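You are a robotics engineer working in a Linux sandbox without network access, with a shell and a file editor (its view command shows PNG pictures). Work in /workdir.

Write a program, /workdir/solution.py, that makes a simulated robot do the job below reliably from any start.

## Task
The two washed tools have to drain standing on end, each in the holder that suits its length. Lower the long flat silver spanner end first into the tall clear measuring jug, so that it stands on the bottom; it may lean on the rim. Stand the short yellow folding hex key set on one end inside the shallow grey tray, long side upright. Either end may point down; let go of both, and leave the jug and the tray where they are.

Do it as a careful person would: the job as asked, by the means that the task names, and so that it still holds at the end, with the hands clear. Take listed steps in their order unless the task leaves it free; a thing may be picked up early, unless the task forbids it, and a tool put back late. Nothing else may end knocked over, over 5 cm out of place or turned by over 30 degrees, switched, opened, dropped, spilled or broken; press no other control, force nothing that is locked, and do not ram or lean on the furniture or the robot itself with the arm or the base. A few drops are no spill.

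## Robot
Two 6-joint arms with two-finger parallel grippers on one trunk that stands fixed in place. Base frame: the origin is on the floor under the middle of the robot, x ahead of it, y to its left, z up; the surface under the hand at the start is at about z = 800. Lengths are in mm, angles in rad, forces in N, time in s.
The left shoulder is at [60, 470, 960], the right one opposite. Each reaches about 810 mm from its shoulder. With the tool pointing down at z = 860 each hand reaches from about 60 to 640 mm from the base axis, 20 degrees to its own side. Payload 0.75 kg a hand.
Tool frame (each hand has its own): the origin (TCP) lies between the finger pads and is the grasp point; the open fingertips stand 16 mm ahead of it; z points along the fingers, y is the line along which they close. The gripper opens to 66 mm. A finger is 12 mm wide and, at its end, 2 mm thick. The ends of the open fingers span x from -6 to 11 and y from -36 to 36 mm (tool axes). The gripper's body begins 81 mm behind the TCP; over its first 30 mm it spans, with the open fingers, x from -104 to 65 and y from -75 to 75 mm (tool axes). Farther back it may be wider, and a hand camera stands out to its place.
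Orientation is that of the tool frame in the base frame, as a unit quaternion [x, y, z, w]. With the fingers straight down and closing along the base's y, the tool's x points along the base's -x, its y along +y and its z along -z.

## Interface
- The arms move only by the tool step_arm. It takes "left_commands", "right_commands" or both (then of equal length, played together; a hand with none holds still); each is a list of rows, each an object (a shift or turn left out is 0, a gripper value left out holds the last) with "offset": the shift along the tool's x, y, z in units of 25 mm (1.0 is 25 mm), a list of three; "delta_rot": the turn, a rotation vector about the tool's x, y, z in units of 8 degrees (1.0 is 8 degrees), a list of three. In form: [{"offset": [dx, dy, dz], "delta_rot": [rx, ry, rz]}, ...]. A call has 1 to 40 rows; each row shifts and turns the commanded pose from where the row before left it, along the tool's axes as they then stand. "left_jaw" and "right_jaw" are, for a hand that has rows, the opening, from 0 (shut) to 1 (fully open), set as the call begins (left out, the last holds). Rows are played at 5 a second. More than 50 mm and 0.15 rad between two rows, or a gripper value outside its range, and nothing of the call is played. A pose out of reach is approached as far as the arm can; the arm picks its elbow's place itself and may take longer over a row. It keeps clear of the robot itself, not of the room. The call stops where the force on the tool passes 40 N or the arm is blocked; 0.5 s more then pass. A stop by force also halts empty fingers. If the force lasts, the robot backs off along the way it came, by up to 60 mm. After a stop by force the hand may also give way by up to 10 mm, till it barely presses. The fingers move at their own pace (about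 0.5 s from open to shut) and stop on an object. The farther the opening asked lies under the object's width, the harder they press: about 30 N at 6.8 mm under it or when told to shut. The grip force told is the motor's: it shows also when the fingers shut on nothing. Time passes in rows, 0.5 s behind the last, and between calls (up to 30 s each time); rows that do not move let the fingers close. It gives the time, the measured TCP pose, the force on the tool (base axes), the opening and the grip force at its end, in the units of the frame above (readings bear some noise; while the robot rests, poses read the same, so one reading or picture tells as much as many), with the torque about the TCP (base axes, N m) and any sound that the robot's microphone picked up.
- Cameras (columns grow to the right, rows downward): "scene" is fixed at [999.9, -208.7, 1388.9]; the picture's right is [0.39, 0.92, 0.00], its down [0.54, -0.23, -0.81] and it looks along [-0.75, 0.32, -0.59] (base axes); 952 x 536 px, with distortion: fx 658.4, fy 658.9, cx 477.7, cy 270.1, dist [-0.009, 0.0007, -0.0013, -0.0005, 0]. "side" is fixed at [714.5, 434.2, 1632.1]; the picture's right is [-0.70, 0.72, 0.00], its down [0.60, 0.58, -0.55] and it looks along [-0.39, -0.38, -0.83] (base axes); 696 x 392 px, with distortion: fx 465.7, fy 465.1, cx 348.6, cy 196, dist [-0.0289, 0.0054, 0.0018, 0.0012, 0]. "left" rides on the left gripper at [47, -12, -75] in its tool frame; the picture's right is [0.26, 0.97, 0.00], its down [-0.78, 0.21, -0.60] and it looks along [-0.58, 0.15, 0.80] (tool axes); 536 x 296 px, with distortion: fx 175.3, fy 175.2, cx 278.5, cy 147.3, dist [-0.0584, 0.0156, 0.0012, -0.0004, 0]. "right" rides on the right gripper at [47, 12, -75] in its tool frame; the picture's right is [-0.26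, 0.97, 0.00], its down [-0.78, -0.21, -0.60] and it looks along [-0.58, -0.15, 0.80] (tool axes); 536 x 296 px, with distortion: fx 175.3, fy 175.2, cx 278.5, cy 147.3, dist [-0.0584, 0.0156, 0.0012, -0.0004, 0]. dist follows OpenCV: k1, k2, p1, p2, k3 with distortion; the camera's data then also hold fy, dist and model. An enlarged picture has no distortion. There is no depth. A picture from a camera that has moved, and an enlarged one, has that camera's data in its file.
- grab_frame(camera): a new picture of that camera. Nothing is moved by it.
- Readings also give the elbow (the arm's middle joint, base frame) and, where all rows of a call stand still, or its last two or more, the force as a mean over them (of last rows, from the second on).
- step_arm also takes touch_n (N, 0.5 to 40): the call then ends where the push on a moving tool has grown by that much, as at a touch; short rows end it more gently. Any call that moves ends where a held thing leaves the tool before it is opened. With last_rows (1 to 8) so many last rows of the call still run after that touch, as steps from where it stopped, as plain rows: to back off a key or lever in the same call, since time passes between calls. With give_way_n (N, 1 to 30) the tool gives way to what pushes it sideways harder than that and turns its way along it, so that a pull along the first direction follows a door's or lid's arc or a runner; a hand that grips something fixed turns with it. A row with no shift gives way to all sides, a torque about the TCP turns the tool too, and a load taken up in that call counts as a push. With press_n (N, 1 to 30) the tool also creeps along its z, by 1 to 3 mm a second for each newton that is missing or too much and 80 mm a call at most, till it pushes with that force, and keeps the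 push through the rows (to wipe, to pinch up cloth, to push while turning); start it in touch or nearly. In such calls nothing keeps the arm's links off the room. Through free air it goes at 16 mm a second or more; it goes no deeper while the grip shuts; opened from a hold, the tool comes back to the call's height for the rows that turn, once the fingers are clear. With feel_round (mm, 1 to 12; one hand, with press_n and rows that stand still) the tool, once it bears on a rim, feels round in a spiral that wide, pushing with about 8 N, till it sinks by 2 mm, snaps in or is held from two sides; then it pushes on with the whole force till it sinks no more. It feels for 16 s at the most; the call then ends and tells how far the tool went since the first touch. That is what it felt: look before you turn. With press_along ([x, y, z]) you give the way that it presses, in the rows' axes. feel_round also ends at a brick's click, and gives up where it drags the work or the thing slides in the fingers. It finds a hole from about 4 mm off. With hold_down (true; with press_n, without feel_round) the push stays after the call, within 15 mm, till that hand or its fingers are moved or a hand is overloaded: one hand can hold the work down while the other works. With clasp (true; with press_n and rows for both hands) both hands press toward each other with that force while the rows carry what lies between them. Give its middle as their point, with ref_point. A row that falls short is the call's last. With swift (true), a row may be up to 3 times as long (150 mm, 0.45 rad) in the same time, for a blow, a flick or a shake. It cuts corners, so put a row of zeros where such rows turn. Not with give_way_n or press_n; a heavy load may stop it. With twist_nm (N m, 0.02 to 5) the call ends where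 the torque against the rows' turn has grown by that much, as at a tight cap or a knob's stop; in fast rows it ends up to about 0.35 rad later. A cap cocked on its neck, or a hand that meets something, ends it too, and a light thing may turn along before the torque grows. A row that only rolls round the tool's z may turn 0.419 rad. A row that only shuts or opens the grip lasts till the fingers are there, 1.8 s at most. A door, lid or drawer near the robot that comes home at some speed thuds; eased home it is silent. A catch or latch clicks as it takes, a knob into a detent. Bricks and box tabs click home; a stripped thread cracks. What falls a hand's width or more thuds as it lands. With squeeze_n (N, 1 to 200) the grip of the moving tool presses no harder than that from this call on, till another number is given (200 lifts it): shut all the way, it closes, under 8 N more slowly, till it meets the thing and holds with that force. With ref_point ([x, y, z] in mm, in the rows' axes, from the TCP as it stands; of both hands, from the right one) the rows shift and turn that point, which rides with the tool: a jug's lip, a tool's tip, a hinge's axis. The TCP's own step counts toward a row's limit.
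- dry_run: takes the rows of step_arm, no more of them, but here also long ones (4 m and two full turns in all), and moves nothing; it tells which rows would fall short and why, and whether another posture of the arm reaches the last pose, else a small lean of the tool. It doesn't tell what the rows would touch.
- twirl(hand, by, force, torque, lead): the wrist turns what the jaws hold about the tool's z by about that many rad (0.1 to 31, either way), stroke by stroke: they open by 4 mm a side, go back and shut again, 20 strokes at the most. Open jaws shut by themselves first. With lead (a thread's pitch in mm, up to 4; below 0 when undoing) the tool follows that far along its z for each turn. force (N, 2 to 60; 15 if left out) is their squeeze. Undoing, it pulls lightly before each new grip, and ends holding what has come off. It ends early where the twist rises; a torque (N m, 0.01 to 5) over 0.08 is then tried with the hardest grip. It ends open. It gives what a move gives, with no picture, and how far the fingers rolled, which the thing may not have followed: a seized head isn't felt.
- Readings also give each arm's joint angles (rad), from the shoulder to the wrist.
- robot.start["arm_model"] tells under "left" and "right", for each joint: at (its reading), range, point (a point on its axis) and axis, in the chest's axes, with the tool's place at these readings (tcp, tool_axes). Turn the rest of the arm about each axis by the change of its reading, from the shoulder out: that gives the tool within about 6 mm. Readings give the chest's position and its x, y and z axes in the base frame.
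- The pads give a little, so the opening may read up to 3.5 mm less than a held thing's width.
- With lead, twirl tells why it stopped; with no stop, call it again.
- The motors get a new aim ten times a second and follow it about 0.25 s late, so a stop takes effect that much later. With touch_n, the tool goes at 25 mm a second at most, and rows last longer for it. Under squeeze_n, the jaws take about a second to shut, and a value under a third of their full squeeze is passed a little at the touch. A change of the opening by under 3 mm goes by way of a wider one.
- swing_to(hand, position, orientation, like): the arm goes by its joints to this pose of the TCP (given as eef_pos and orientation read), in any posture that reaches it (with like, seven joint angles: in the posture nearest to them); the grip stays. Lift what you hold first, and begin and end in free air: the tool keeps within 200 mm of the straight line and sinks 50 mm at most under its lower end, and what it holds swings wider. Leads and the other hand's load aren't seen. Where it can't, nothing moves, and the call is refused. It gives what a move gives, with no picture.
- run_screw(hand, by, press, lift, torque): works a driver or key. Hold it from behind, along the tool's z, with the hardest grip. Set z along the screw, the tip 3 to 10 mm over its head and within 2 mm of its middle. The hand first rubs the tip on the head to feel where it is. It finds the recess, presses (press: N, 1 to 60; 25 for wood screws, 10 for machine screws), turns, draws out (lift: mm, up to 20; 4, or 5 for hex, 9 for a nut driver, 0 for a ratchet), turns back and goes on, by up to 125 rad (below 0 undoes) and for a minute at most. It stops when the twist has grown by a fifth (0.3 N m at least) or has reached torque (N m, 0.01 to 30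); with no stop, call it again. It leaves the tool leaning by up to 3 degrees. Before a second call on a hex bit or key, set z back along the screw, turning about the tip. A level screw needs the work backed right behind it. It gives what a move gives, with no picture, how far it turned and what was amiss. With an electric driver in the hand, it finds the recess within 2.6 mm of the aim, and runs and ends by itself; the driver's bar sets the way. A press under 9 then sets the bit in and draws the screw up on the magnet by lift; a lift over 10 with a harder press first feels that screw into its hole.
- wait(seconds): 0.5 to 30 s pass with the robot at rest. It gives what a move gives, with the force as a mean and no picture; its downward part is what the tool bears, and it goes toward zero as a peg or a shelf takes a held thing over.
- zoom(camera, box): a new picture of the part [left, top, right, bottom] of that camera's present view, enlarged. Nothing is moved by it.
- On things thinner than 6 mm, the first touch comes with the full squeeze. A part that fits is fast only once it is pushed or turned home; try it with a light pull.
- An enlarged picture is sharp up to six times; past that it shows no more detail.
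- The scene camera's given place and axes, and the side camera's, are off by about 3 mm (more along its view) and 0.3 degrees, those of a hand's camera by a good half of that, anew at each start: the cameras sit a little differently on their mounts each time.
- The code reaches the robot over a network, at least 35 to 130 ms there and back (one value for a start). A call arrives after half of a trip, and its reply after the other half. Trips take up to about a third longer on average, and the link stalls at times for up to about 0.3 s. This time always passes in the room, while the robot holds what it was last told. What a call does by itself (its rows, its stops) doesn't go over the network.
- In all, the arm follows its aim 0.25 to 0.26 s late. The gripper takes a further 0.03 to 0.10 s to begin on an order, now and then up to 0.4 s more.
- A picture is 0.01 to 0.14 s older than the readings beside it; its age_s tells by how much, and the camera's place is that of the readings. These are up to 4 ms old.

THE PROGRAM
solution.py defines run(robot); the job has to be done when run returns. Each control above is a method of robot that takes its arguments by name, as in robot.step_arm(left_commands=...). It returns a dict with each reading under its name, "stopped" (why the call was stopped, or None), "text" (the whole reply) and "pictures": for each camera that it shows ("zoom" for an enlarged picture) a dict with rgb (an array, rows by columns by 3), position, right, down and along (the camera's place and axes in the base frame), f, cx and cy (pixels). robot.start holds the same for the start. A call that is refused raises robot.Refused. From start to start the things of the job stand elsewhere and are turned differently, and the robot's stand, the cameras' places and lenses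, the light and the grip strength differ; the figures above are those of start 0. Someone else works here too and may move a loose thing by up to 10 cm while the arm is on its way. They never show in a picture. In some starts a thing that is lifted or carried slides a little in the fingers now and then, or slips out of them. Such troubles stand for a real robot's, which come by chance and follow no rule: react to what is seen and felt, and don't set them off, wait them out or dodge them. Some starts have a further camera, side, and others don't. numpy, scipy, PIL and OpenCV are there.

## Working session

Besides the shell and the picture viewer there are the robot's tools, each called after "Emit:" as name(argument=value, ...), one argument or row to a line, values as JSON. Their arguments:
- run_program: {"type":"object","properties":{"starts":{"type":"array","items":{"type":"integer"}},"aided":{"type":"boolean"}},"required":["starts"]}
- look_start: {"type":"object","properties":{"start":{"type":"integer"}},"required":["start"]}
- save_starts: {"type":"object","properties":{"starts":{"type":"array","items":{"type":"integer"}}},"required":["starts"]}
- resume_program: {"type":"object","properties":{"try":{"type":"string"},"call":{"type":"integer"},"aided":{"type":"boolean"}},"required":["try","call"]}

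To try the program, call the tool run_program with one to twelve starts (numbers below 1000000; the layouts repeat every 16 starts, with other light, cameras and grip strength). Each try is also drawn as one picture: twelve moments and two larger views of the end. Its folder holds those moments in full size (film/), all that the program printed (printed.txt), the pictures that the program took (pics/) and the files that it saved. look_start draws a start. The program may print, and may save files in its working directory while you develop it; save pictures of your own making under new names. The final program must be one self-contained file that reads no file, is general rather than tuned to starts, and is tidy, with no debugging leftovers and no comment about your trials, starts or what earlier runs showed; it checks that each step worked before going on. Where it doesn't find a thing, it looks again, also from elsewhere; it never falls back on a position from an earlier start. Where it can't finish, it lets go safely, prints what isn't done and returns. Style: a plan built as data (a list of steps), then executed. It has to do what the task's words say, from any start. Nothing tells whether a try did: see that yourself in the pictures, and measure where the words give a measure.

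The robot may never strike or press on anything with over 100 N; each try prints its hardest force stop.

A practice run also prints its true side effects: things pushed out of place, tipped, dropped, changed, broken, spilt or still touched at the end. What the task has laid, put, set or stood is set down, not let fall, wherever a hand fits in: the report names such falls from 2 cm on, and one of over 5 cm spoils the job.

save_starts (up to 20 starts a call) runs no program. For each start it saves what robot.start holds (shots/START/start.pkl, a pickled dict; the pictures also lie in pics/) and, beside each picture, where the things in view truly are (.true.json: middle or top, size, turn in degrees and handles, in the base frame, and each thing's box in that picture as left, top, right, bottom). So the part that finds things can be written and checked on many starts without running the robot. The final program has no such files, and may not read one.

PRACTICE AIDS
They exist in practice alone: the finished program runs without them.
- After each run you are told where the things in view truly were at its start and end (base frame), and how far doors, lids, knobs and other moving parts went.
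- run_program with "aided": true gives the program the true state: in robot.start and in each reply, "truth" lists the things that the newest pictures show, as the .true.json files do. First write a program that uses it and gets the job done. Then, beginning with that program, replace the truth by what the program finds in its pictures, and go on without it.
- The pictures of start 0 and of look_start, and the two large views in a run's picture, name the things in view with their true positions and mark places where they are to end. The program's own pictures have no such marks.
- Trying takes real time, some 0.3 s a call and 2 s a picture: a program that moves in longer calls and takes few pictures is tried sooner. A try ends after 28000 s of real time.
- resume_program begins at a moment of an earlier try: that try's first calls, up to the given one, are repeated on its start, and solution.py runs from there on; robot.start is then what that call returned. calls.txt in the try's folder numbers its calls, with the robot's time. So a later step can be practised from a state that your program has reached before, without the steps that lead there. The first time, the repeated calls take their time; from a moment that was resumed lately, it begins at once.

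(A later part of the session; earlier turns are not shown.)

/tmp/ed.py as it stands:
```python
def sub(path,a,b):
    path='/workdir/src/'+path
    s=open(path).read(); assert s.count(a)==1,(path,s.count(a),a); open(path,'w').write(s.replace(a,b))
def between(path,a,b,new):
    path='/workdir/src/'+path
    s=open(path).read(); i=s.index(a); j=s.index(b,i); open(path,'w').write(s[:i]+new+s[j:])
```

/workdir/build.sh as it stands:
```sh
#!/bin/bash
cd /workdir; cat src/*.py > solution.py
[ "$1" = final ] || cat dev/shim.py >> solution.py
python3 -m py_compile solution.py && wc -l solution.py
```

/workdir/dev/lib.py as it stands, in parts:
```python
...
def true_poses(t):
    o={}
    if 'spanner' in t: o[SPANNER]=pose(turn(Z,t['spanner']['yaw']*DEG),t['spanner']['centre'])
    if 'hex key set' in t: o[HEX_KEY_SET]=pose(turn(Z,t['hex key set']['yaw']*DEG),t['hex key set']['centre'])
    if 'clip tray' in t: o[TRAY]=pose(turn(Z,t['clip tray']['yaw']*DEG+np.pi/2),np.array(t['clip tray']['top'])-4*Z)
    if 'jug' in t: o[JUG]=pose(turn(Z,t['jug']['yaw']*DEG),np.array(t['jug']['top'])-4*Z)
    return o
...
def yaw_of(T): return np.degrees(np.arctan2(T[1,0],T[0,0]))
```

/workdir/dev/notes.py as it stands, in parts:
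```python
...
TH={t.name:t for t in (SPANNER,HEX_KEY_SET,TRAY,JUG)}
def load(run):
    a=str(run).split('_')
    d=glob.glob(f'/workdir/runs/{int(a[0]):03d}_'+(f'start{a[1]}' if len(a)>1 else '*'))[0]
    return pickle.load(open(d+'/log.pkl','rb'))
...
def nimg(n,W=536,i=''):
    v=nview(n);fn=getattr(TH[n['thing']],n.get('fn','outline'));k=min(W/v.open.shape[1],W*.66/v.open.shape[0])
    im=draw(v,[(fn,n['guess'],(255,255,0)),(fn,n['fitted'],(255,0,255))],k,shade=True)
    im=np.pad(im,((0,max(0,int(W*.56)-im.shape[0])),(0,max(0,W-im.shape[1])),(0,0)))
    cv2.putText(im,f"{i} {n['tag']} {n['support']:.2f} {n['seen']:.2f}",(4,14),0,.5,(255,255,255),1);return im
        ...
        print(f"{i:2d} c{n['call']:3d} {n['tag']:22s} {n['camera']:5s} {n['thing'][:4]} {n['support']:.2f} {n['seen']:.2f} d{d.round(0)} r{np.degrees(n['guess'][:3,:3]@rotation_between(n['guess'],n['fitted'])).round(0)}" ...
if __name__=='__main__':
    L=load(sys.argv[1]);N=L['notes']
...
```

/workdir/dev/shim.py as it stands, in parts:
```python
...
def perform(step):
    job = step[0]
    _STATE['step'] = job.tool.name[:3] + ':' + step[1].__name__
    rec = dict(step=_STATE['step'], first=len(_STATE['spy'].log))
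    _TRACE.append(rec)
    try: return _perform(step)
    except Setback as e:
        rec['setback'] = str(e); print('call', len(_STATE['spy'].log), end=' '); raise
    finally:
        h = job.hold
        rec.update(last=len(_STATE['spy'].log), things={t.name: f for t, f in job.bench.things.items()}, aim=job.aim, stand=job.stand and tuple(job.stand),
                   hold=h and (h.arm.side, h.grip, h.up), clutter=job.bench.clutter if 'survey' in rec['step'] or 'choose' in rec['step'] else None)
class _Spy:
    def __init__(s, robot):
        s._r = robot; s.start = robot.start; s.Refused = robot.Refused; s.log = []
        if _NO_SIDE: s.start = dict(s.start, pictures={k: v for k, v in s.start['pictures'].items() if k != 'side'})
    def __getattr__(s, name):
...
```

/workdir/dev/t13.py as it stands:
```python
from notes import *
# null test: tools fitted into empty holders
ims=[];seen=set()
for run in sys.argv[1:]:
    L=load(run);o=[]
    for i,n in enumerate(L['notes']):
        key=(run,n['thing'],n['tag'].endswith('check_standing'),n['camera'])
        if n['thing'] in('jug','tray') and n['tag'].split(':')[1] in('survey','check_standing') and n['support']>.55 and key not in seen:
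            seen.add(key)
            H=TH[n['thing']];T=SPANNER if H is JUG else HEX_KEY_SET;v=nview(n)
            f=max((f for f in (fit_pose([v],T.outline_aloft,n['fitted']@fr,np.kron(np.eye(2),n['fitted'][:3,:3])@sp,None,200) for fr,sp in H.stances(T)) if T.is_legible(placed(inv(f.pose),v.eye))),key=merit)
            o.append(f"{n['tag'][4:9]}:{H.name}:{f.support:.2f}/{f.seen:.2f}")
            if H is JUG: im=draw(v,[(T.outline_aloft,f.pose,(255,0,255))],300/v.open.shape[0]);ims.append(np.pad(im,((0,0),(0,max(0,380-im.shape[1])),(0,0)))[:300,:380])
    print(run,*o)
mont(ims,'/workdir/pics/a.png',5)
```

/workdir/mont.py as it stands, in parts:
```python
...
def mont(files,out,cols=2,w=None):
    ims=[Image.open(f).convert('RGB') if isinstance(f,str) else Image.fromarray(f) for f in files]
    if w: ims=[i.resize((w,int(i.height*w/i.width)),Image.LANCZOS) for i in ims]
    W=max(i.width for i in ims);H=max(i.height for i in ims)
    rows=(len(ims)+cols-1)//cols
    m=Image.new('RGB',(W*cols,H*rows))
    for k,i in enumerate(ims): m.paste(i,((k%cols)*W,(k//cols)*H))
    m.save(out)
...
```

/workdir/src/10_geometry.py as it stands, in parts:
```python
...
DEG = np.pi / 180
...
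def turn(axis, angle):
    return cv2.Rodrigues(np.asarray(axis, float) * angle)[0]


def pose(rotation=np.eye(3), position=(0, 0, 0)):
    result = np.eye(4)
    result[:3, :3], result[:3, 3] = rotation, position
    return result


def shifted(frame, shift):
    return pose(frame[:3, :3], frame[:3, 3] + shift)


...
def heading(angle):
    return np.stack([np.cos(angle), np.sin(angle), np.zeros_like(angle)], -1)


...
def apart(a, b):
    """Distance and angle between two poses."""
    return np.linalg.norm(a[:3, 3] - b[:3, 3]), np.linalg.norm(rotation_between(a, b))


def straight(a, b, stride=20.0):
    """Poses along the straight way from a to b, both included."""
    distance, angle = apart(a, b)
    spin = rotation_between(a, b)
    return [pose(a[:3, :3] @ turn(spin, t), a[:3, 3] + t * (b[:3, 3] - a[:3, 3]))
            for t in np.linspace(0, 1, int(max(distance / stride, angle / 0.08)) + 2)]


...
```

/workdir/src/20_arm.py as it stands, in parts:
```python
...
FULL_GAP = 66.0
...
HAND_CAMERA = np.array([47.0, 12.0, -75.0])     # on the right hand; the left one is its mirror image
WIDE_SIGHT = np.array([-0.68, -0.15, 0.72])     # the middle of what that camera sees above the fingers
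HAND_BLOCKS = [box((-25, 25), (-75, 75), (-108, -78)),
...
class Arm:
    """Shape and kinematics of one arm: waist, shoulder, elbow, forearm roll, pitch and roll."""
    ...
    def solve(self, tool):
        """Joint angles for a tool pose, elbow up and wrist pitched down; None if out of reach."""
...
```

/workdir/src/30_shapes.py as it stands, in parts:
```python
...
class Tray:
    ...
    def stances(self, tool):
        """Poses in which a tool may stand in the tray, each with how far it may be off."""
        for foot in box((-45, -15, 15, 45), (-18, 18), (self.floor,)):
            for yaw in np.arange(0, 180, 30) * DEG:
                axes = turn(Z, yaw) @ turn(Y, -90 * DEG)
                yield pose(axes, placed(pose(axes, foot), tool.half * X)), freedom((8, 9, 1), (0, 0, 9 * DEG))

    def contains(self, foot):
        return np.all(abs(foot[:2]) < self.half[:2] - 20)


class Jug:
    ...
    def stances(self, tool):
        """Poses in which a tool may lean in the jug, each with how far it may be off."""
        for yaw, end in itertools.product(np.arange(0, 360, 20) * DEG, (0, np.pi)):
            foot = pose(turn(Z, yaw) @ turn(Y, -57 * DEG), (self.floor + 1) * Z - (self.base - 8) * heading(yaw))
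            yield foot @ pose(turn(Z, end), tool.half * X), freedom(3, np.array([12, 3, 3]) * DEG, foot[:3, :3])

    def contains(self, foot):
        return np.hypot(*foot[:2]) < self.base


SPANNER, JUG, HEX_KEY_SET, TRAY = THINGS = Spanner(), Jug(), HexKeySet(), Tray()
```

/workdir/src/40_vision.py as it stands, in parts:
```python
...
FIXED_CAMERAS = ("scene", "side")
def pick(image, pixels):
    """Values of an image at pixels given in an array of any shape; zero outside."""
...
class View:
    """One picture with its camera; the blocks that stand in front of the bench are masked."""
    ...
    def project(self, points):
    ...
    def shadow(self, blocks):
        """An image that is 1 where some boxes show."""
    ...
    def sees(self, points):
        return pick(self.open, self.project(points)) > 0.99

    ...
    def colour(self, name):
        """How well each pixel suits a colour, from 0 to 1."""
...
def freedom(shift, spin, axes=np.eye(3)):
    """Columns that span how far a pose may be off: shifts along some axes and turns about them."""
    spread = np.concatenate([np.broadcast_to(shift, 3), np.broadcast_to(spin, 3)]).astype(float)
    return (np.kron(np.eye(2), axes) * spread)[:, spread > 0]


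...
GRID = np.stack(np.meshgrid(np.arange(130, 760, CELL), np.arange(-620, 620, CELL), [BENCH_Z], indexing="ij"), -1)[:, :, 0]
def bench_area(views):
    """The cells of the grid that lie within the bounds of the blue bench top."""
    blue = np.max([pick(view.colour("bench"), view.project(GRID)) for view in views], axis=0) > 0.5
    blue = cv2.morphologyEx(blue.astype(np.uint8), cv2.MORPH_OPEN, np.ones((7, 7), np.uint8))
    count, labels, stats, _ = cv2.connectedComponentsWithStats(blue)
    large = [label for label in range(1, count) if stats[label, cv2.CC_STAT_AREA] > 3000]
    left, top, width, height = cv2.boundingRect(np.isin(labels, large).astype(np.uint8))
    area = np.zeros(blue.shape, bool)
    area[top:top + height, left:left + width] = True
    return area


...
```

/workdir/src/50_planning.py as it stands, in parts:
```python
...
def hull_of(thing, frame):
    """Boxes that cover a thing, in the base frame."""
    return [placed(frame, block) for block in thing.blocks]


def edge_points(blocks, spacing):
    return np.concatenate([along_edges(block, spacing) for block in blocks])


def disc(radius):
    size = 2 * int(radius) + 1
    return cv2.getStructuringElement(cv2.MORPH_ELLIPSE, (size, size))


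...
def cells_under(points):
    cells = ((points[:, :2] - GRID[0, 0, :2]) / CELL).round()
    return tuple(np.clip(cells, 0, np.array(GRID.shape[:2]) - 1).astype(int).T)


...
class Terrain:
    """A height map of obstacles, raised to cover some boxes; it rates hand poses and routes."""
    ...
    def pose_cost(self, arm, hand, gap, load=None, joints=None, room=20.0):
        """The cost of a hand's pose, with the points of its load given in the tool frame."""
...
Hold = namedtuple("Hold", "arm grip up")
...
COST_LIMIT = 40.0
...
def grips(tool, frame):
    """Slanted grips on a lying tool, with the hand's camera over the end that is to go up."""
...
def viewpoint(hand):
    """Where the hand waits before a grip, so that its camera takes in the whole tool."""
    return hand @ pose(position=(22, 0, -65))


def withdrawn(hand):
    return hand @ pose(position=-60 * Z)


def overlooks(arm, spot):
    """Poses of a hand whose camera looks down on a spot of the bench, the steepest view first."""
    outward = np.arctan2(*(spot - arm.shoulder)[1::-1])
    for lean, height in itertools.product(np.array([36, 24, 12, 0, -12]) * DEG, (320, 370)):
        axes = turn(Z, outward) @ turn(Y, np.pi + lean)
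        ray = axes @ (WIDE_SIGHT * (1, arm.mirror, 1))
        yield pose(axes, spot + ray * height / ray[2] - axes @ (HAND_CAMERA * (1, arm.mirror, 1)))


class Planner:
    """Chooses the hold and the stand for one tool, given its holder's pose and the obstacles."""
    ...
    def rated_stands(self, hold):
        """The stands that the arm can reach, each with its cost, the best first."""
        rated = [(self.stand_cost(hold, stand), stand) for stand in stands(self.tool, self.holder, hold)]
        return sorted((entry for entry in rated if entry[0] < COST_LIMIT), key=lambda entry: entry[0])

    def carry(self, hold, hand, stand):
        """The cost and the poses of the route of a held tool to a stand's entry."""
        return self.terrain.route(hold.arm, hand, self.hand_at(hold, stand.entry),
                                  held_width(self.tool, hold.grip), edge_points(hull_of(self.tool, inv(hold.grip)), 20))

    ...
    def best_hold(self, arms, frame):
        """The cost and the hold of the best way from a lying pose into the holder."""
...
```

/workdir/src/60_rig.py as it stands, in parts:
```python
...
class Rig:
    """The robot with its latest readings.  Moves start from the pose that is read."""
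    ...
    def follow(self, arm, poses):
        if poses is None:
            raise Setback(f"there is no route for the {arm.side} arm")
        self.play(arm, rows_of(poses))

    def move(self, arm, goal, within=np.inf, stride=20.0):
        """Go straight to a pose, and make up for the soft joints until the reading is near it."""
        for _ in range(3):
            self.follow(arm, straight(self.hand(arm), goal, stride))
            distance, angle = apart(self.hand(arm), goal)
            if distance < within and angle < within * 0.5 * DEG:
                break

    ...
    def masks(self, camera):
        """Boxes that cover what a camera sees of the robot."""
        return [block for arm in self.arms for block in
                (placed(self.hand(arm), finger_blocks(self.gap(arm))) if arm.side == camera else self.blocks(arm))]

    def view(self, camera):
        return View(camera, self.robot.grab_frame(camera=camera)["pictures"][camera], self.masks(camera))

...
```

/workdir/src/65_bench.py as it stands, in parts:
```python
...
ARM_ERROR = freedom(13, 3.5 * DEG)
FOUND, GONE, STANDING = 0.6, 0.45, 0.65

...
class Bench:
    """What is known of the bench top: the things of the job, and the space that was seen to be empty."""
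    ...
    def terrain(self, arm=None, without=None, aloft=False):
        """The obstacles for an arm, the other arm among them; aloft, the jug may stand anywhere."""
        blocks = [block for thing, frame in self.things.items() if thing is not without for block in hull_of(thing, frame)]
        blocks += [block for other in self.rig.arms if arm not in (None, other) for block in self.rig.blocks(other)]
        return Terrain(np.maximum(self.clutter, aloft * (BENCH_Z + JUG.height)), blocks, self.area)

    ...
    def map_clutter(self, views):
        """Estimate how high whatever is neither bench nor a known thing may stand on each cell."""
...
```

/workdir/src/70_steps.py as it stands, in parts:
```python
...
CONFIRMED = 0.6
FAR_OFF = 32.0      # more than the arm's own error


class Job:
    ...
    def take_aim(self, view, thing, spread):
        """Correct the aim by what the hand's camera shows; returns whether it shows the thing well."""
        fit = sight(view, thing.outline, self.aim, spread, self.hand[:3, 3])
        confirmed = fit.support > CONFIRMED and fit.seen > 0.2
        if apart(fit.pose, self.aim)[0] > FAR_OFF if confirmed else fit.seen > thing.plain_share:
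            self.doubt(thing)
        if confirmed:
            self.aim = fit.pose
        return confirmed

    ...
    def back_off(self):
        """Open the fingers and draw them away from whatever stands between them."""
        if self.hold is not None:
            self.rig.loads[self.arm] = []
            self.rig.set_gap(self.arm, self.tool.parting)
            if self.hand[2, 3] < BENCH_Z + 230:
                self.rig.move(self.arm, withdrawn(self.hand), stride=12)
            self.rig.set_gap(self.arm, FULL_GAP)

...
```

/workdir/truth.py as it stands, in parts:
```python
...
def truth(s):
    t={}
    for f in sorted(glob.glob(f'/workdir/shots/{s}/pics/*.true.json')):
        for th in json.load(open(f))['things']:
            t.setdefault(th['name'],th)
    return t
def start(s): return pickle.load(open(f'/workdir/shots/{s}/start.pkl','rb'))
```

```bash
cd /workdir; python3 dev/ev.py 14_7 28 59 | cut -c1-100 | grep -v "^[0-9]* t.*g66"; python3 dev/ev.py 14_5 70 80 | cut -c1-100;  python3 - <<'EOF'
import sys;sys.path.insert(0,'dev')
from notes import *
for r in('14_5','14_7','14_8','14_15'):
    L=load(r);print(r,[(t['step'][:3],t['costs']) for t in L['trace'] if 'costs' in t][:4])
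L=load('14_7');N=L['notes']
I=[i for i,n in enumerate(N) if n['tag'].endswith('check_standing') and n['thing']=='spanner'][:4]
I=[i for i,n in enumerate(N) if n['tag'].endswith('lower_into_holder') and n['thing']=='jug'][-2:]+I
L5=load('14_5');J=[i for i,n in enumerate(L5['notes']) if n['thing']=='tray' and 72<=n['call']<=79][-2:]
mont([nimg(N[i],480,i) for i in I]+[nimg(L5['notes'][i],480,i) for i in J],'/workdir/pics/a.png',4)
EOF
```

```text
   28 #9 ri span 0.96/0.78 d[ 1 -2 -1] r0
== spa:grip_tool  right 
29 t45 r 1r [ 338 -296  819] F[-2  0  9] g17.7 
   29 true span[ 366 -273  805   32    1]
== spa:lift_tool  right 
30 t47 r 7r [ 331 -301  863] F[  0   1 -14] g17.4 
   30 true span[ 360 -282  848   32    2]
   31 #10 ri span 0.99/0.51 d[0 3 1] r2
== spa:carry_to_holder  right 
32 t57 r 39r [ 487  -80 1127] F[2 2 4] g17.4 
   32 true span[ 473  -43 1078   82  106]
   33 #11 ri span 0.94/0.49 d[ 0  4 -3] r4
   33 #12 ri jug 0.62/0.50 d[-1  8  1] r1
== spa:hover_over_holder  right 
34 t59 r 2r [ 489  -79 1111] F[-3 -2  3] g17.4 
   34 true span[ 473  -43 1062   91  104]
   35 #13 ri span 0.96/0.46 d[ 0  1 -1] r1
   35 #14 ri jug 0.60/0.48 d[ 0 -1  2] r0
   36 #15 sc jug 0.72/0.97 d[0 0 0] r0
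== spa:lower_into_holder  right 
37 t63 r 12r [476   2 991] F[-18 -14  -2] g17.4 
   37 true span[469   6 933 -76  70]
   38 #16 ri span 0.96/0.51 d[ 0 -4 -3] r1
   38 #17 ri jug 0.43/0.15 d[-5 -6  5] r0
39 t64 r 2r [480  10 977] F[-8 -7  2] g17.4 
   39 true span[473  16 915 -71  73]
   40 #18 ri span 0.98/0.54 d[-1  2 -5] r2
   40 #19 ri jug 0.21/0.13 d[-1  0  0] r0
41 t66 r 5r press [481  12 974] F[2 0 8] g17.4 
42 t67 r 5r press [481  12 974] F[1 0 6] g17.4 
   43 #20 ri span 0.98/0.62 d[ 0 -1  1] r1
   43 #21 ri jug 0.36/0.13 d[-1 -1  0] r0
== spa:let_go  right 
44 t69 r 1r [480  12 971] F[2 1 6] g36.4 
   44 true span[474  22 912 -73  71]
45 t70 r 6r [488 -35 974] F[21 14 -3] g36.4 
== spa:check_standing  right the spanner is not seen standing in the jug
   50 #22 sc jug 0.70/1.00 d[0 0 0] r0
   50 #23 sc span 0.51/1.00 d[-1  2  0] r9
   51 #24 si jug 0.74/1.00 d[-4  4  0] r1
   51 #25 si span 0.64/1.00 d[ 0 -3 -2] r9
   54 #26 ri jug 0.74/1.00 d[-19   7   5] r5
   54 #27 ri span 0.49/1.00 d[ 1 -3 -1] r12
   58 #28 ri jug 0.72/1.00 d[-19   6   8] r5
   58 #29 ri span 0.46/1.00 d[-1  2  2] r30
   70 #34 sc tray 0.96/0.61 d[0 0 0] r0
== hex:lower_into_holder  left the tray seems to have been moved
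71 t121 l 2r [318 216 940] F[1 0 5] g35.5 
   71 true hex [330 197 913 -28  91]
   72 #35 le hex  0.65/0.85 d[0 0 0] r0
   72 #36 le tray 0.78/0.39 d[ 1 -1  1] r0
73 t123 l 3r [321 216 916] F[2 2 5] g35.5 
   73 true hex [334 197 888 -18  91]
   74 #37 le hex  0.68/0.81 d[ 0 -1 -1] r1
   74 #38 le tray 0.74/0.34 d[-10  -1   0] r1
75 t125 l 5r press [320 216 906] F[3 1 5] g35.5 
   75 true hex [334 197 878 -17  91]
76 t126 l 5r press [321 215 896] F[2 0 6] g35.5 
   76 true hex [335 197 868 -16  91]
77 t128 l 5r press [321 215 886] F[3 0 5] g35.5 
   77 true hex [335 197 858 -15  91]
78 t130 l 5r press [321 215 885] F[ 1 -1  7] g35.4 
   78 true hex [336 197 857 -12  91]
   79 #39 le hex  0.61/0.83 d[0 1 1] r1
   79 #40 le tray 0.46/0.55 d[ 0 -2  0] r0
14_5 [('spa', [2.3]), ('hex', [2.3]), ('hex', [2.1])]
14_7 [('spa', [3.4]), ('spa', [3.2]), ('hex', [9.4])]
14_8 [('spa', [2.6]), ('spa', [14.6]), ('hex', [22.0, 22.0, 22.0, 22.0])]
14_15 [('spa', [4.0]), ('hex', [inf, inf, inf, inf]), ('hex', [inf, inf, inf, inf]), ('hex', [inf, inf, inf, inf])]
```

View /workdir/pics/a.png

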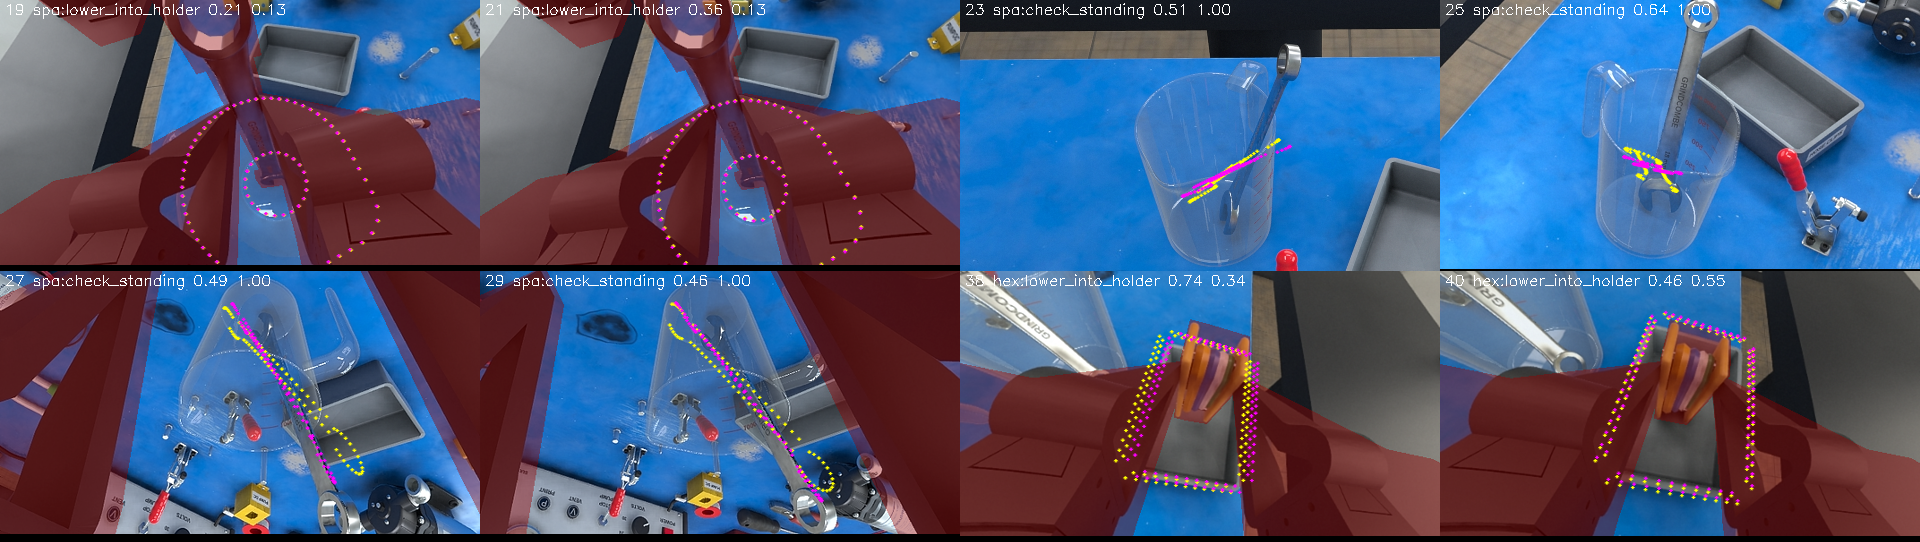

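```bash
cd /workdir; sed -i "s/clutter=job.bench.clutter if/area=job.bench.area, clutter=job.bench.clutter if/" dev/shim.py
cat > dev/t14.py <<'EOF'
from notes import *
def planner_at(L,idx):
    t=L['trace'][idx];things={TH[k]:v for k,v in t['things'].items()}
    tool,holder=(SPANNER,JUG) if t['step'].startswith('spa') else (HEX_KEY_SET,TRAY)
    area=t.get('area')
    if area is None: area=bench_area([View(c,p) for c,p in L['start']['pictures'].items() if c in FIXED_CAMERAS])
    ter=Terrain(t['clutter'],[b for th,f in things.items() if th is not tool for b in hull_of(th,f)],area)
    return Planner(tool,holder,things[holder],ter),things[tool],[Arm(s,L['start']) for s in('right','left')]
if __name__=='__main__':
    L=load(sys.argv[1]);idx=[i for i,t in enumerate(L['trace']) if t['step']==sys.argv[2]+':choose_hold'][int(sys.argv[3]) if len(sys.argv)>3 else 0]
    P,frame,arms=planner_at(L,idx)
    for arm,(grip,up,slant) in itertools.product(arms,grips(P.tool,frame)):
        hand=frame@grip;q=arm.solve(hand)
        c=P.terrain.pose_cost(arm,hand,P.tool.opening),P.terrain.pose_cost(arm,viewpoint(hand),FULL_GAP)
        s=''
        if sum(c)<COST_LIMIT:
            h=Hold(arm,grip,up);R=P.rated_stands(h);s=[(round(c,1),round(P.carry(h,hand,st)[0],1)) for c,st in R[:4]]
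        print(arm.side,up[0],round(slant/DEG),None if q is None else q.round(2),np.round(c,1),str(s).replace('np.float64',''))
    print(arms[1].limits.T)
    cv2.imwrite('/workdir/pics/a.png',cv2.resize(cv2.applyColorMap(np.clip((P.terrain.heights-780)*1.2,0,255).astype(np.uint8),cv2.COLORMAP_JET),None,fx=2,fy=2,interpolation=0))
EOF
python3 dev/t14.py 14_15 hex; python3 dev/t14.py 14_8 hex | grep left
```

```text
right 1.0 15 None [inf inf] 
right 1.0 25 None [inf inf] 
right 1.0 33 None [inf inf] 
right 1.0 41 None [inf inf] 
right -1.0 15 None [inf inf] 
right -1.0 25 None [inf inf] 
right -1.0 33 None [inf 8.5] 
right -1.0 41 None [ inf 24.1] 
left 1.0 15 [ 0.44  0.08  2.41  0.43  0.66 -1.76] [61.8  2. ] 
left 1.0 25 [ 0.31  0.11  2.43  0.7   0.72 -2.11] [60.3  0. ] 
left 1.0 33 [ 0.21  0.16  2.44  0.85  0.8  -2.34] [60.6  0. ] 
left 1.0 41 [ 0.12  0.23  2.43  0.97  0.9  -2.52] [56.8  0. ] 
left -1.0 15 [ 0.93  0.22  2.19 -0.27  0.91  2.39] [81.2 30.4] 
left -1.0 25 [ 1.01  0.3   2.11 -0.37  1.06  2.53] [94.6 33.3] 
left -1.0 33 [ 1.06  0.38  2.05 -0.44  1.18  2.61] [81.6  5.3] 
left -1.0 41 [ 1.1   0.46  1.98 -0.49  1.3   2.66] [83.1 24.1] 
[[-3.05 -1.82  0.03 -3.05 -1.83 -3.05]
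 [ 3.05  1.22  3.11  3.05  2.2   3.05]]
left 1.0 15 [ 0.45  0.5   1.72  0.19  1.13 -2.52] [2.4 0. ] [((27.3), (1.7)), ((27.3), (1.8)), ((27.3), (2.2)), ((27.8), (1.7))]
left 1.0 25 [ 0.4   0.59  1.59  0.28  1.32 -2.59] [20.5  0.7] [((0.2), (1.8)), ((0.2), (1.9)), ((0.2), (3.0)), ((0.6), (1.7))]
left 1.0 33 [ 0.37  0.67  1.49  0.33  1.47 -2.62] [25.8 19.7] 
left 1.0 41 [ 0.34  0.76  1.39  0.39  1.61 -2.64] [30.3 42.4] 
left -1.0 15 [ 0.76  0.25  2.14 -0.38  0.65  1.32] [18.5  0. ] [((27.3), (1.4)), ((27.3), (1.4)), ((27.3), (1.6)), ((27.8), (1.4))]
left -1.0 25 [ 0.85  0.24  2.21 -0.72  0.61  1.71] [20.1  0. ] [((0.2), (1.4)), ((0.2), (1.4)), ((0.2), (1.5)), ((0.6), (1.4))]
left -1.0 33 [ 0.92  0.26  2.26 -1.    0.65  2.02] [22.1  3.7] [(0.0, (1.4)), (0.0, (1.4)), (0.0, (1.7)), ((0.0), (1.6))]
left -1.0 41 [ 1.    0.3   2.29 -1.22  0.73  2.3 ] [24.  19.5] 
```

View /workdir/pics/a.png

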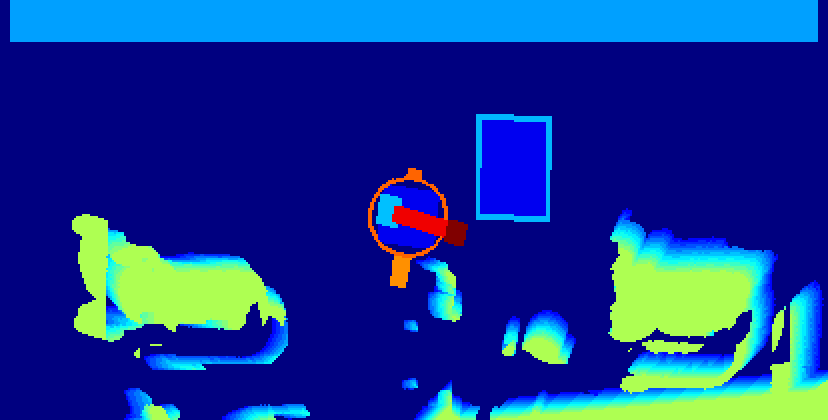

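```bash
cd /workdir; cat > dev/t15.py <<'EOF'
from t14 import *
ims=[]
for run,step in (('14_15','hex'),('14_8','hex')):
    L=load(run);idx=[i for i,t in enumerate(L['trace']) if t['step']==step+':choose_hold'][0]
    P,frame,arms=planner_at(L,idx)
    im=cv2.applyColorMap(np.clip((P.terrain.heights-780)*1.2,0,255).astype(np.uint8),cv2.COLORMAP_JET)[:,:,::-1].copy()
    for p in edge_points(hull_of(P.tool,frame),3): im[cells_under(p[None])]=255
    ims.append(cv2.resize(im,None,fx=1.5,fy=1.5,interpolation=0)[:300,:620])
    c=L['trace'][idx]['first']
    pics=[(n,k,r) for n,k,r in L['log'][c-6:c+12] if n=='grab_frame']
    for n,k,r in (pics[0],pics[-2]): ims.append(cv2.resize(r['pictures'][k['camera']]['rgb'],(620,349))[:300])
    print(P.tool.name,frame[:3,3],[k['camera'] for n,k,r in pics])
mont(ims,'/workdir/pics/a.png',3)
EOF
python3 dev/t15.py
```

```text
hex key set [277.05 283.99 814.  ] ['side', 'scene', 'side', 'scene', 'side', 'left', 'left', 'scene', 'side']
hex key set [378.3 259.8 814. ] ['scene', 'side', 'scene', 'side', 'left', 'left', 'left']
```

View /workdir/pics/a.png

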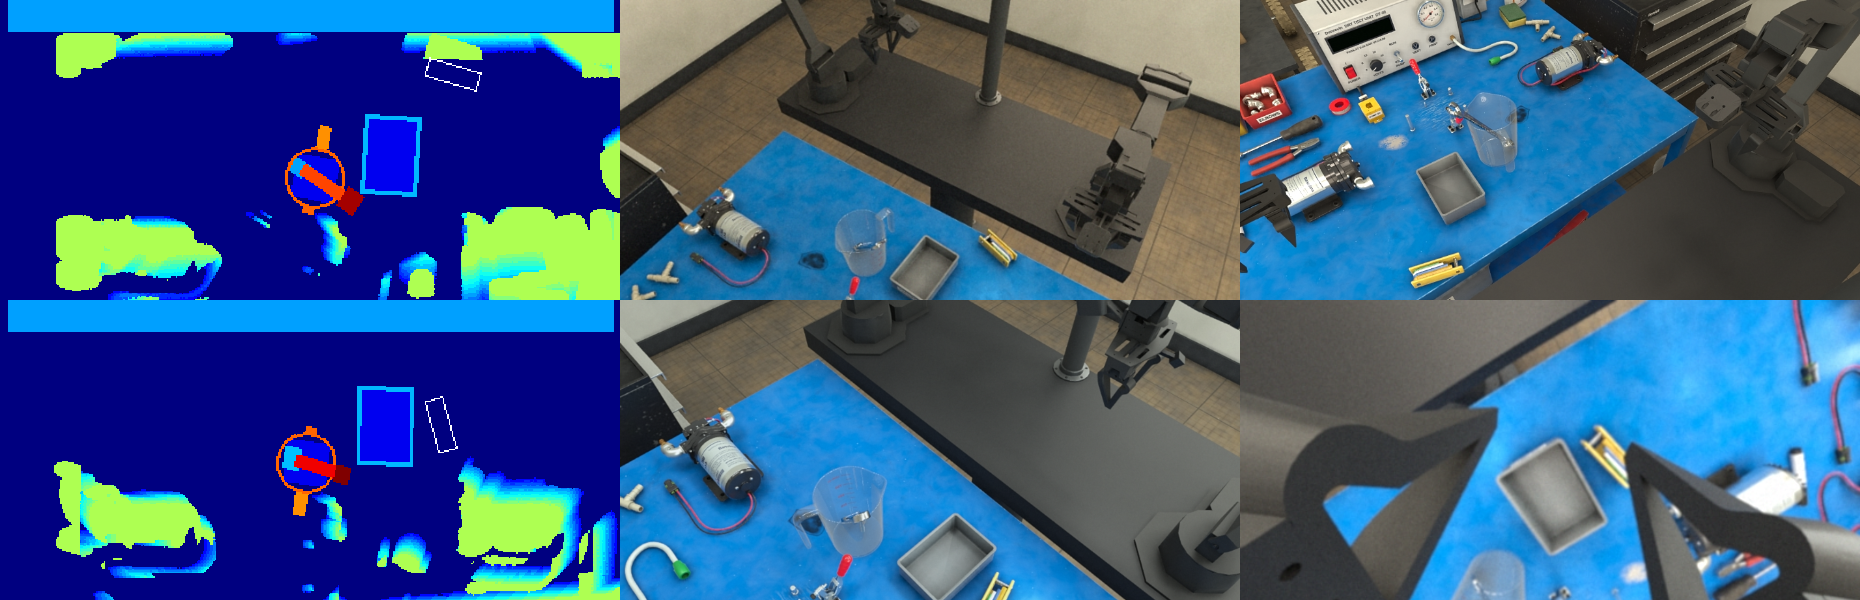

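```bash
cd /workdir; python3 - <<'EOF'
import sys; sys.path.insert(0,'/tmp')
from ed import *
H='30_shapes.py';B='65_bench.py';S='70_steps.py'
sub('20_arm.py','WIDE_SIGHT = np.array([-0.68, -0.15, 0.72])     # the middle of what that camera sees above the fingers','WIDE_SIGHT = np.array([-0.22, -0.06, 0.97])     # the middle of what that camera sees beyond the fingers')
sub('50_planning.py','np.array([36, 24, 12, 0, -12]) * DEG, (320, 370)','np.array([8, -5, -18, -30, -42]) * DEG, (330, 380)')
sub('40_vision.py','''    blue = np.max([pick(view.colour("bench"), view.project(GRID)) for view in views], axis=0) > 0.5
''','''    seen = np.array([view.sees(GRID) for view in views])
    blue = np.array([pick(view.colour("bench"), view.project(GRID)) > 0.5 for view in views])
    blue = np.all(blue | ~seen, axis=0) & seen.any(axis=0)
''')
between(H,'        for yaw, end in itertools.product(np.arange(0, 360, 20)','    def contains(self, foot):\n        return np.hypot','''        for yaw, end, lean in itertools.product(np.arange(0, 360, 24) * DEG, (0, np.pi), np.array([33, 24, 15]) * DEG):
            reach = self.rim - 7 - (self.height - self.floor) * np.tan(lean)
            foot = pose(turn(Z, yaw) @ turn(Y, lean - 90 * DEG), (self.floor + 1) * Z + reach * heading(yaw))
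            yield foot @ pose(turn(Z, end), tool.half * X), freedom(4, np.array([12, 3, 3]) * DEG, foot[:3, :3])

''')
sub(S,'''        if apart(fit.pose, self.aim)[0] > FAR_OFF if confirmed else fit.seen > thing.plain_share:
''','''        missing = fit.support < GONE and fit.seen > thing.plain_share
        if missing or confirmed and apart(fit.pose, self.aim)[0] > FAR_OFF:
''')
EOF
./build.sh; python3 dev/ev.py 14_8 36 97 | grep -B2 "true.*\(jug\|clip\)" | cut -c1-120; time python3 dev/t13.py 14_7 14_8 14_5 14_15 12_13
```

```text
1395 solution.py
   49 true span[ 458   12  899 -100   56]
50 t88 r 5r [452 -35 956] F[13 12 -5] g35.5 
   50 true span[ 466    1  899 -108   56] jug[459 -18 804 -19   0]
--
   73 #30 le hex  0.92/1.00 d[ 3  1 -1] r0
74 t138 l 6r [350 255 833] F[ 2 -2  8] g59.9 
   74 true clip[381 145 804 -89   0]
14_7 surve:jug:0.33/1.00 surve:tray:0.49/1.00 check:jug:0.70/1.00 check:jug:0.81/1.00 check:jug:0.72/0.89 check:tray:0.90/1.00
14_8 surve:jug:0.29/1.00 surve:tray:0.22/1.00 check:jug:0.72/1.00 check:tray:0.85/1.00
14_5 surve:jug:0.33/1.00 surve:tray:0.23/1.00 check:jug:0.89/1.00 check:tray:0.88/1.00
14_15 surve:jug:0.44/1.00 surve:tray:0.37/1.00 check:jug:0.65/1.00
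12_13 surve:jug:0.36/1.00 surve:tray:0.21/1.00
real	0m53.138s
user	0m52.524s
sys	0m0.442s
```

```bash
cd /workdir; python3 dev/ev.py 14_8 38 51 | cut -c1-120; python3 - <<'EOF'
import sys;sys.path.insert(0,'dev')
from notes import *
L=load('14_8');N=L['notes']
I=[i for i,n in enumerate(N) if n['thing']=='jug' and 38<=n['call']<=49 and n['camera']=='right']
mont([nimg(N[i],480,i) for i in I[-4:]],'/workdir/pics/a.png',4)
EOF
```

```text
== spa:hover_over_holder  right 
38 t75 r 1r [ 456   15 1118] F[6 6 0] g17.5 
   38 true span[ 457   18 1080  -95   74]
   39 #14 ri span 0.79/0.55 d[0 0 0] r0
   39 #15 ri jug 0.55/0.29 d[ 1  0 -1] r0
   40 #16 sc jug 0.63/0.96 d[0 0 0] r1
== spa:lower_into_holder  right 
41 t79 r 11r [ 458   17 1012] F[1 1 5] g17.5 
   41 true span[460  21 974 -91  76]
42 t80 r 2r [459  15 990] F[1 1 5] g17.5 
   42 true span[460  18 951 -95  74]
   43 #17 ri span 0.93/0.57 d[0 0 0] r0
   43 #18 ri jug 0.39/0.17 d[-1  1  0] r0
44 t81 r 2r [458  15 967] F[2 2 4] g17.5 
   44 true span[459  18 928 -96  74]
   45 #19 ri span 0.92/0.55 d[0 0 0] r0
   45 #20 ri jug 0.66/0.19 d[-1 -2  2] r0
46 t83 r 5r press [458  14 952] F[ 0 -1  4] g17.5 
   46 true span[459  17 913 -96  74]
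47 t84 r 5r press [460  15 951] F[-2 -2  5] g17.5 
   48 #21 ri span 0.93/0.58 d[0 0 0] r1
   48 #22 ri jug 0.58/0.30 d[0 0 0] r0
== spa:let_go  right 
49 t86 r 1r [460  15 951] F[-4 -4 -2] g35.5 
   49 true span[ 458   12  899 -100   56]
50 t88 r 5r [452 -35 956] F[13 12 -5] g35.5 
   50 true span[ 466    1  899 -108   56] jug[459 -18 804 -19   0]
51 t89 r 1r [451 -36 956] F[11  9 -4] g66.1 
```

View /workdir/pics/a.png

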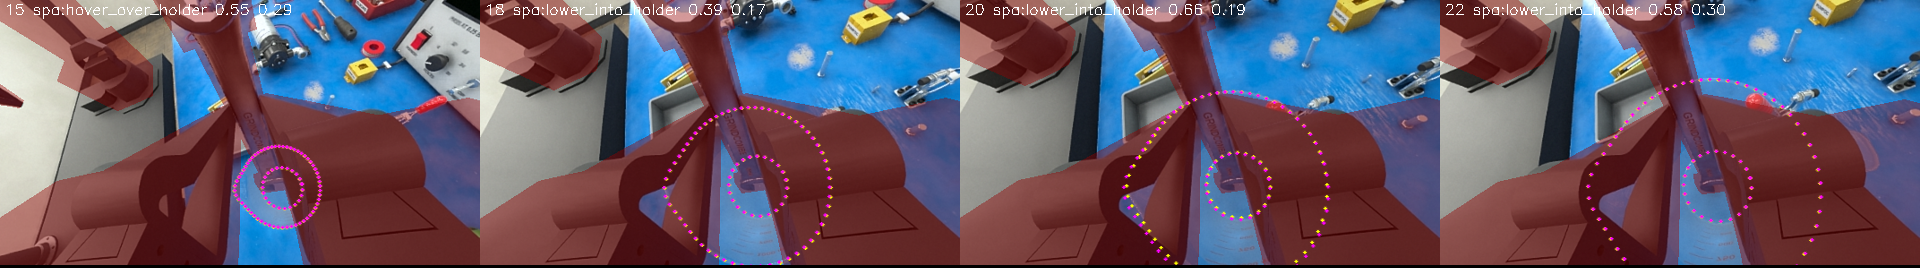

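```bash
cd /workdir; python3 - <<'EOF'
import sys; sys.path.insert(0,'/tmp')
from ed import *
H='30_shapes.py';B='65_bench.py';S='70_steps.py'
sub(B,'0.6, 0.45, 0.65','0.6, 0.45, 0.62')
sub(S,'''                self.rig.move(self.arm, withdrawn(self.hand), stride=12)
''','''                raised = shifted(self.hand, JOINT_PLAY * Z)
                self.rig.follow(self.arm, straight(self.hand, raised, 10)[:-1] + straight(raised, withdrawn(raised), 12))
''')
sub(S,'''FAR_OFF = 32.0      # more than the arm's own error
''','''FAR_OFF = 32.0      # more than the arm's own error
JOINT_PLAY = 28.0   # this much of a rise is lost in the soft joints after a move downward
''')
EOF
./build.sh; cat truth.py | head -20; cat > dev/sim.py <<'EOF'
from lib import *
class FakeRobot:
    def __init__(s,st): s.start=st
def bench_of(n,side=True):
    st=start(n)
    if not side: st=dict(st,pictures={k:v for k,v in st['pictures'].items() if k!='side'})
    rig=Rig(FakeRobot(st));b=Bench(rig);b.things=true_poses(truth(n))
    views=[View(c,st['pictures'][c],rig.masks(c)) for c in rig.fixed]
    b.area|=bench_area(views);b.map_clutter(views)
    return b
def samples(n,count):
    b=bench_of(n);rng=np.random.default_rng(n);base=dict(b.things)
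    for tool,holder in((SPANNER,JUG),(HEX_KEY_SET,TRAY)):
        b.things=dict(base)
        if tool is HEX_KEY_SET: b.things[SPANNER]=base[JUG]@list(JUG.stances(SPANNER))[rng.integers(15)*6][0]
        ter=b.terrain(without=tool);k=0
        while k<count:
            f=base[tool] if k==0 else shifted(base[tool],rng.uniform(40,110)*heading(np.array(rng.uniform(0,6.3))))@pose(turn(Z,rng.normal()*.7))
            pts=edge_points(hull_of(tool,f),8)
            if k and (ter.heights[cells_under(pts)].max()>790 or ter.inland[cells_under(f[None,:3,3])]<30): continue
            k+=1;yield b,tool,holder,ter,f,k
if __name__=='__main__':
    out=[]
    for n in range(int(sys.argv[1]),16,2):
        for b,tool,holder,ter,f,k in samples(n,8):
            c,h=Planner(tool,holder,b.things[holder],ter).best_hold(b.rig.arms,f)
            out.append((n,tool.name[:3],k,round(float(c),1),f[:2,3].round(0),round(yaw_of(f))))
    pickle.dump(out,open(f'/tmp/sim{sys.argv[1]}.pkl','wb'))
EOF
(OMP_NUM_THREADS=1 python3 dev/sim.py 0 & OMP_NUM_THREADS=1 python3 dev/sim.py 1; wait); cat > dev/simrep.py <<'EOF'
import pickle,numpy as np
o=sorted(pickle.load(open('/tmp/sim0.pkl','rb'))+pickle.load(open('/tmp/sim1.pkl','rb')),key=lambda r:r[:3])
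for t in('spa','hex'):
    print(t,'base',[r[3] for r in o if r[1]==t and r[2]==1])
    c=np.array([r[3] for r in o if r[1]==t and r[2]>1]);print(t,len(c),[(lim,round((c>lim).mean(),2)) for lim in(10,18,30,40)])
    print([(r[0],r[3],*r[4].astype(int).tolist(),r[5]) for r in o if r[1]==t and r[3]>30])
EOF
python3 dev/simrep.py
```

```text
1397 solution.py
import json,glob,pickle
def truth(s):
    t={}
    for f in sorted(glob.glob(f'/workdir/shots/{s}/pics/*.true.json')):
        for th in json.load(open(f))['things']:
            t.setdefault(th['name'],th)
    return t
def start(s): return pickle.load(open(f'/workdir/shots/{s}/start.pkl','rb'))
spa base [3.1, 2.6, 3.3, 2.5, 2.2, 2.2, 3.0, 3.5, 3.0, 3.1, 3.0, 2.9, 2.9, 3.1, 4.2, 3.4]
spa 112 [(10, np.float64(0.11)), (18, np.float64(0.08)), (30, np.float64(0.06)), (40, np.float64(0.06))]
[(5, inf, 374, -270, 97), (5, inf, 419, -147, 78), (5, inf, 382, -220, 83), (5, inf, 399, -243, 41), (6, inf, 459, -41, 14), (12, inf, 505, -176, -9), (15, inf, 297, -117, 94)]
hex base [2.3, 2.0, inf, 2.1, 1.7, 1.8, 2.2, 9.7, 22.0, 1.7, 2.1, 2.6, 1.7, 2.2, 2.2, inf]
hex 112 [(10, np.float64(0.07)), (18, np.float64(0.06)), (30, np.float64(0.04)), (40, np.float64(0.02))]
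[(0, inf, 564, 305, 126), (0, 32.4, 546, 309, 106), (2, inf, 303, 308, 84), (3, 38.3, 529, 218, -1), (11, inf, 609, 197, 64), (15, inf, 280, 283, -107)]
```

```bash
cd /workdir; cat > dev/t16.py <<'EOF'
from sim import *
ims=[]
for a in sys.argv[1:]:
    n=int(a.rstrip('s'));b=bench_of(n,not a.endswith('s'));ter=b.terrain()
    im=cv2.applyColorMap(np.clip((ter.heights-780)*1.2,0,255).astype(np.uint8),cv2.COLORMAP_JET)[:,:,::-1].copy()
    im[cv2.morphologyEx(b.area.astype(np.uint8),cv2.MORPH_GRADIENT,np.ones((2,2)))>0]=255
    cv2.putText(im,a,(4,16),0,.6,(255,255,255));ims.append(im)
mont(ims,'/workdir/pics/a.png',4)
EOF
python3 dev/t16.py 2 15 15s 2s 0 0s 5s 7s 8s 9 9s 11
```

```text
(no output)
```

View /workdir/pics/a.png

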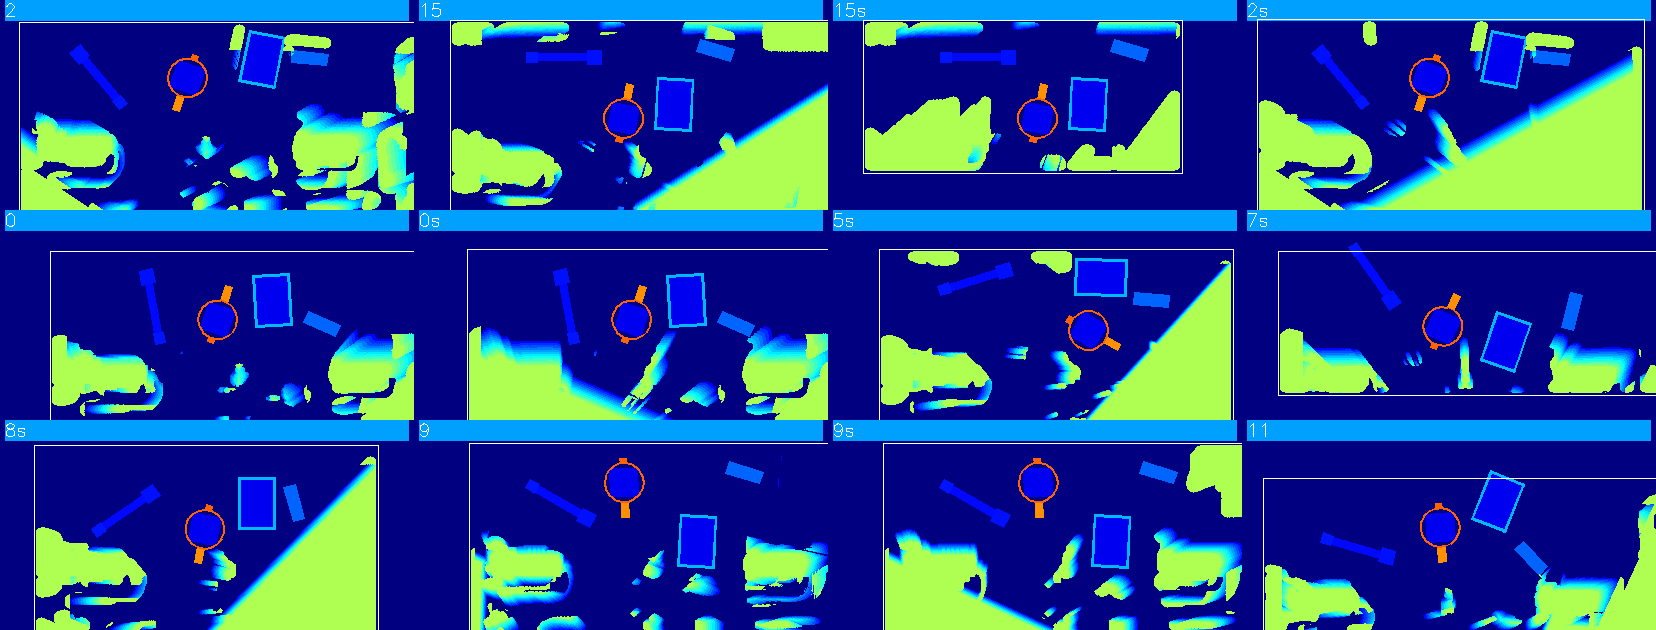

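```bash
cd /workdir; cat > dev/t17.py <<'EOF'
from sim import *
ims=[]
for n in map(int,sys.argv[1:]):
    b=bench_of(n);st=start(n);known=[bl for t,f in b.things.items() for bl in hull_of(t,f)]
    for c in b.rig.fixed:
        v=View(c,st['pictures'][c],b.rig.masks(c));px=v.project(GRID)
        im=pick(v.picture['rgb'],px).copy()
        ex=pick(cv2.dilate(v.shadow(known),disc(4)),px)>.5;op=pick(v.open,px)>.99
        im[(pick(v.colour('bench'),px)<.5)&op&~ex,0]=255;im[~op]//=3
        ims.append(cv2.resize(im[:130],None,fx=2.2,fy=2.2))
mont(ims,'/workdir/pics/a.png',2)
EOF
python3 dev/t17.py 2 15 5
```

```text
(no output)
```

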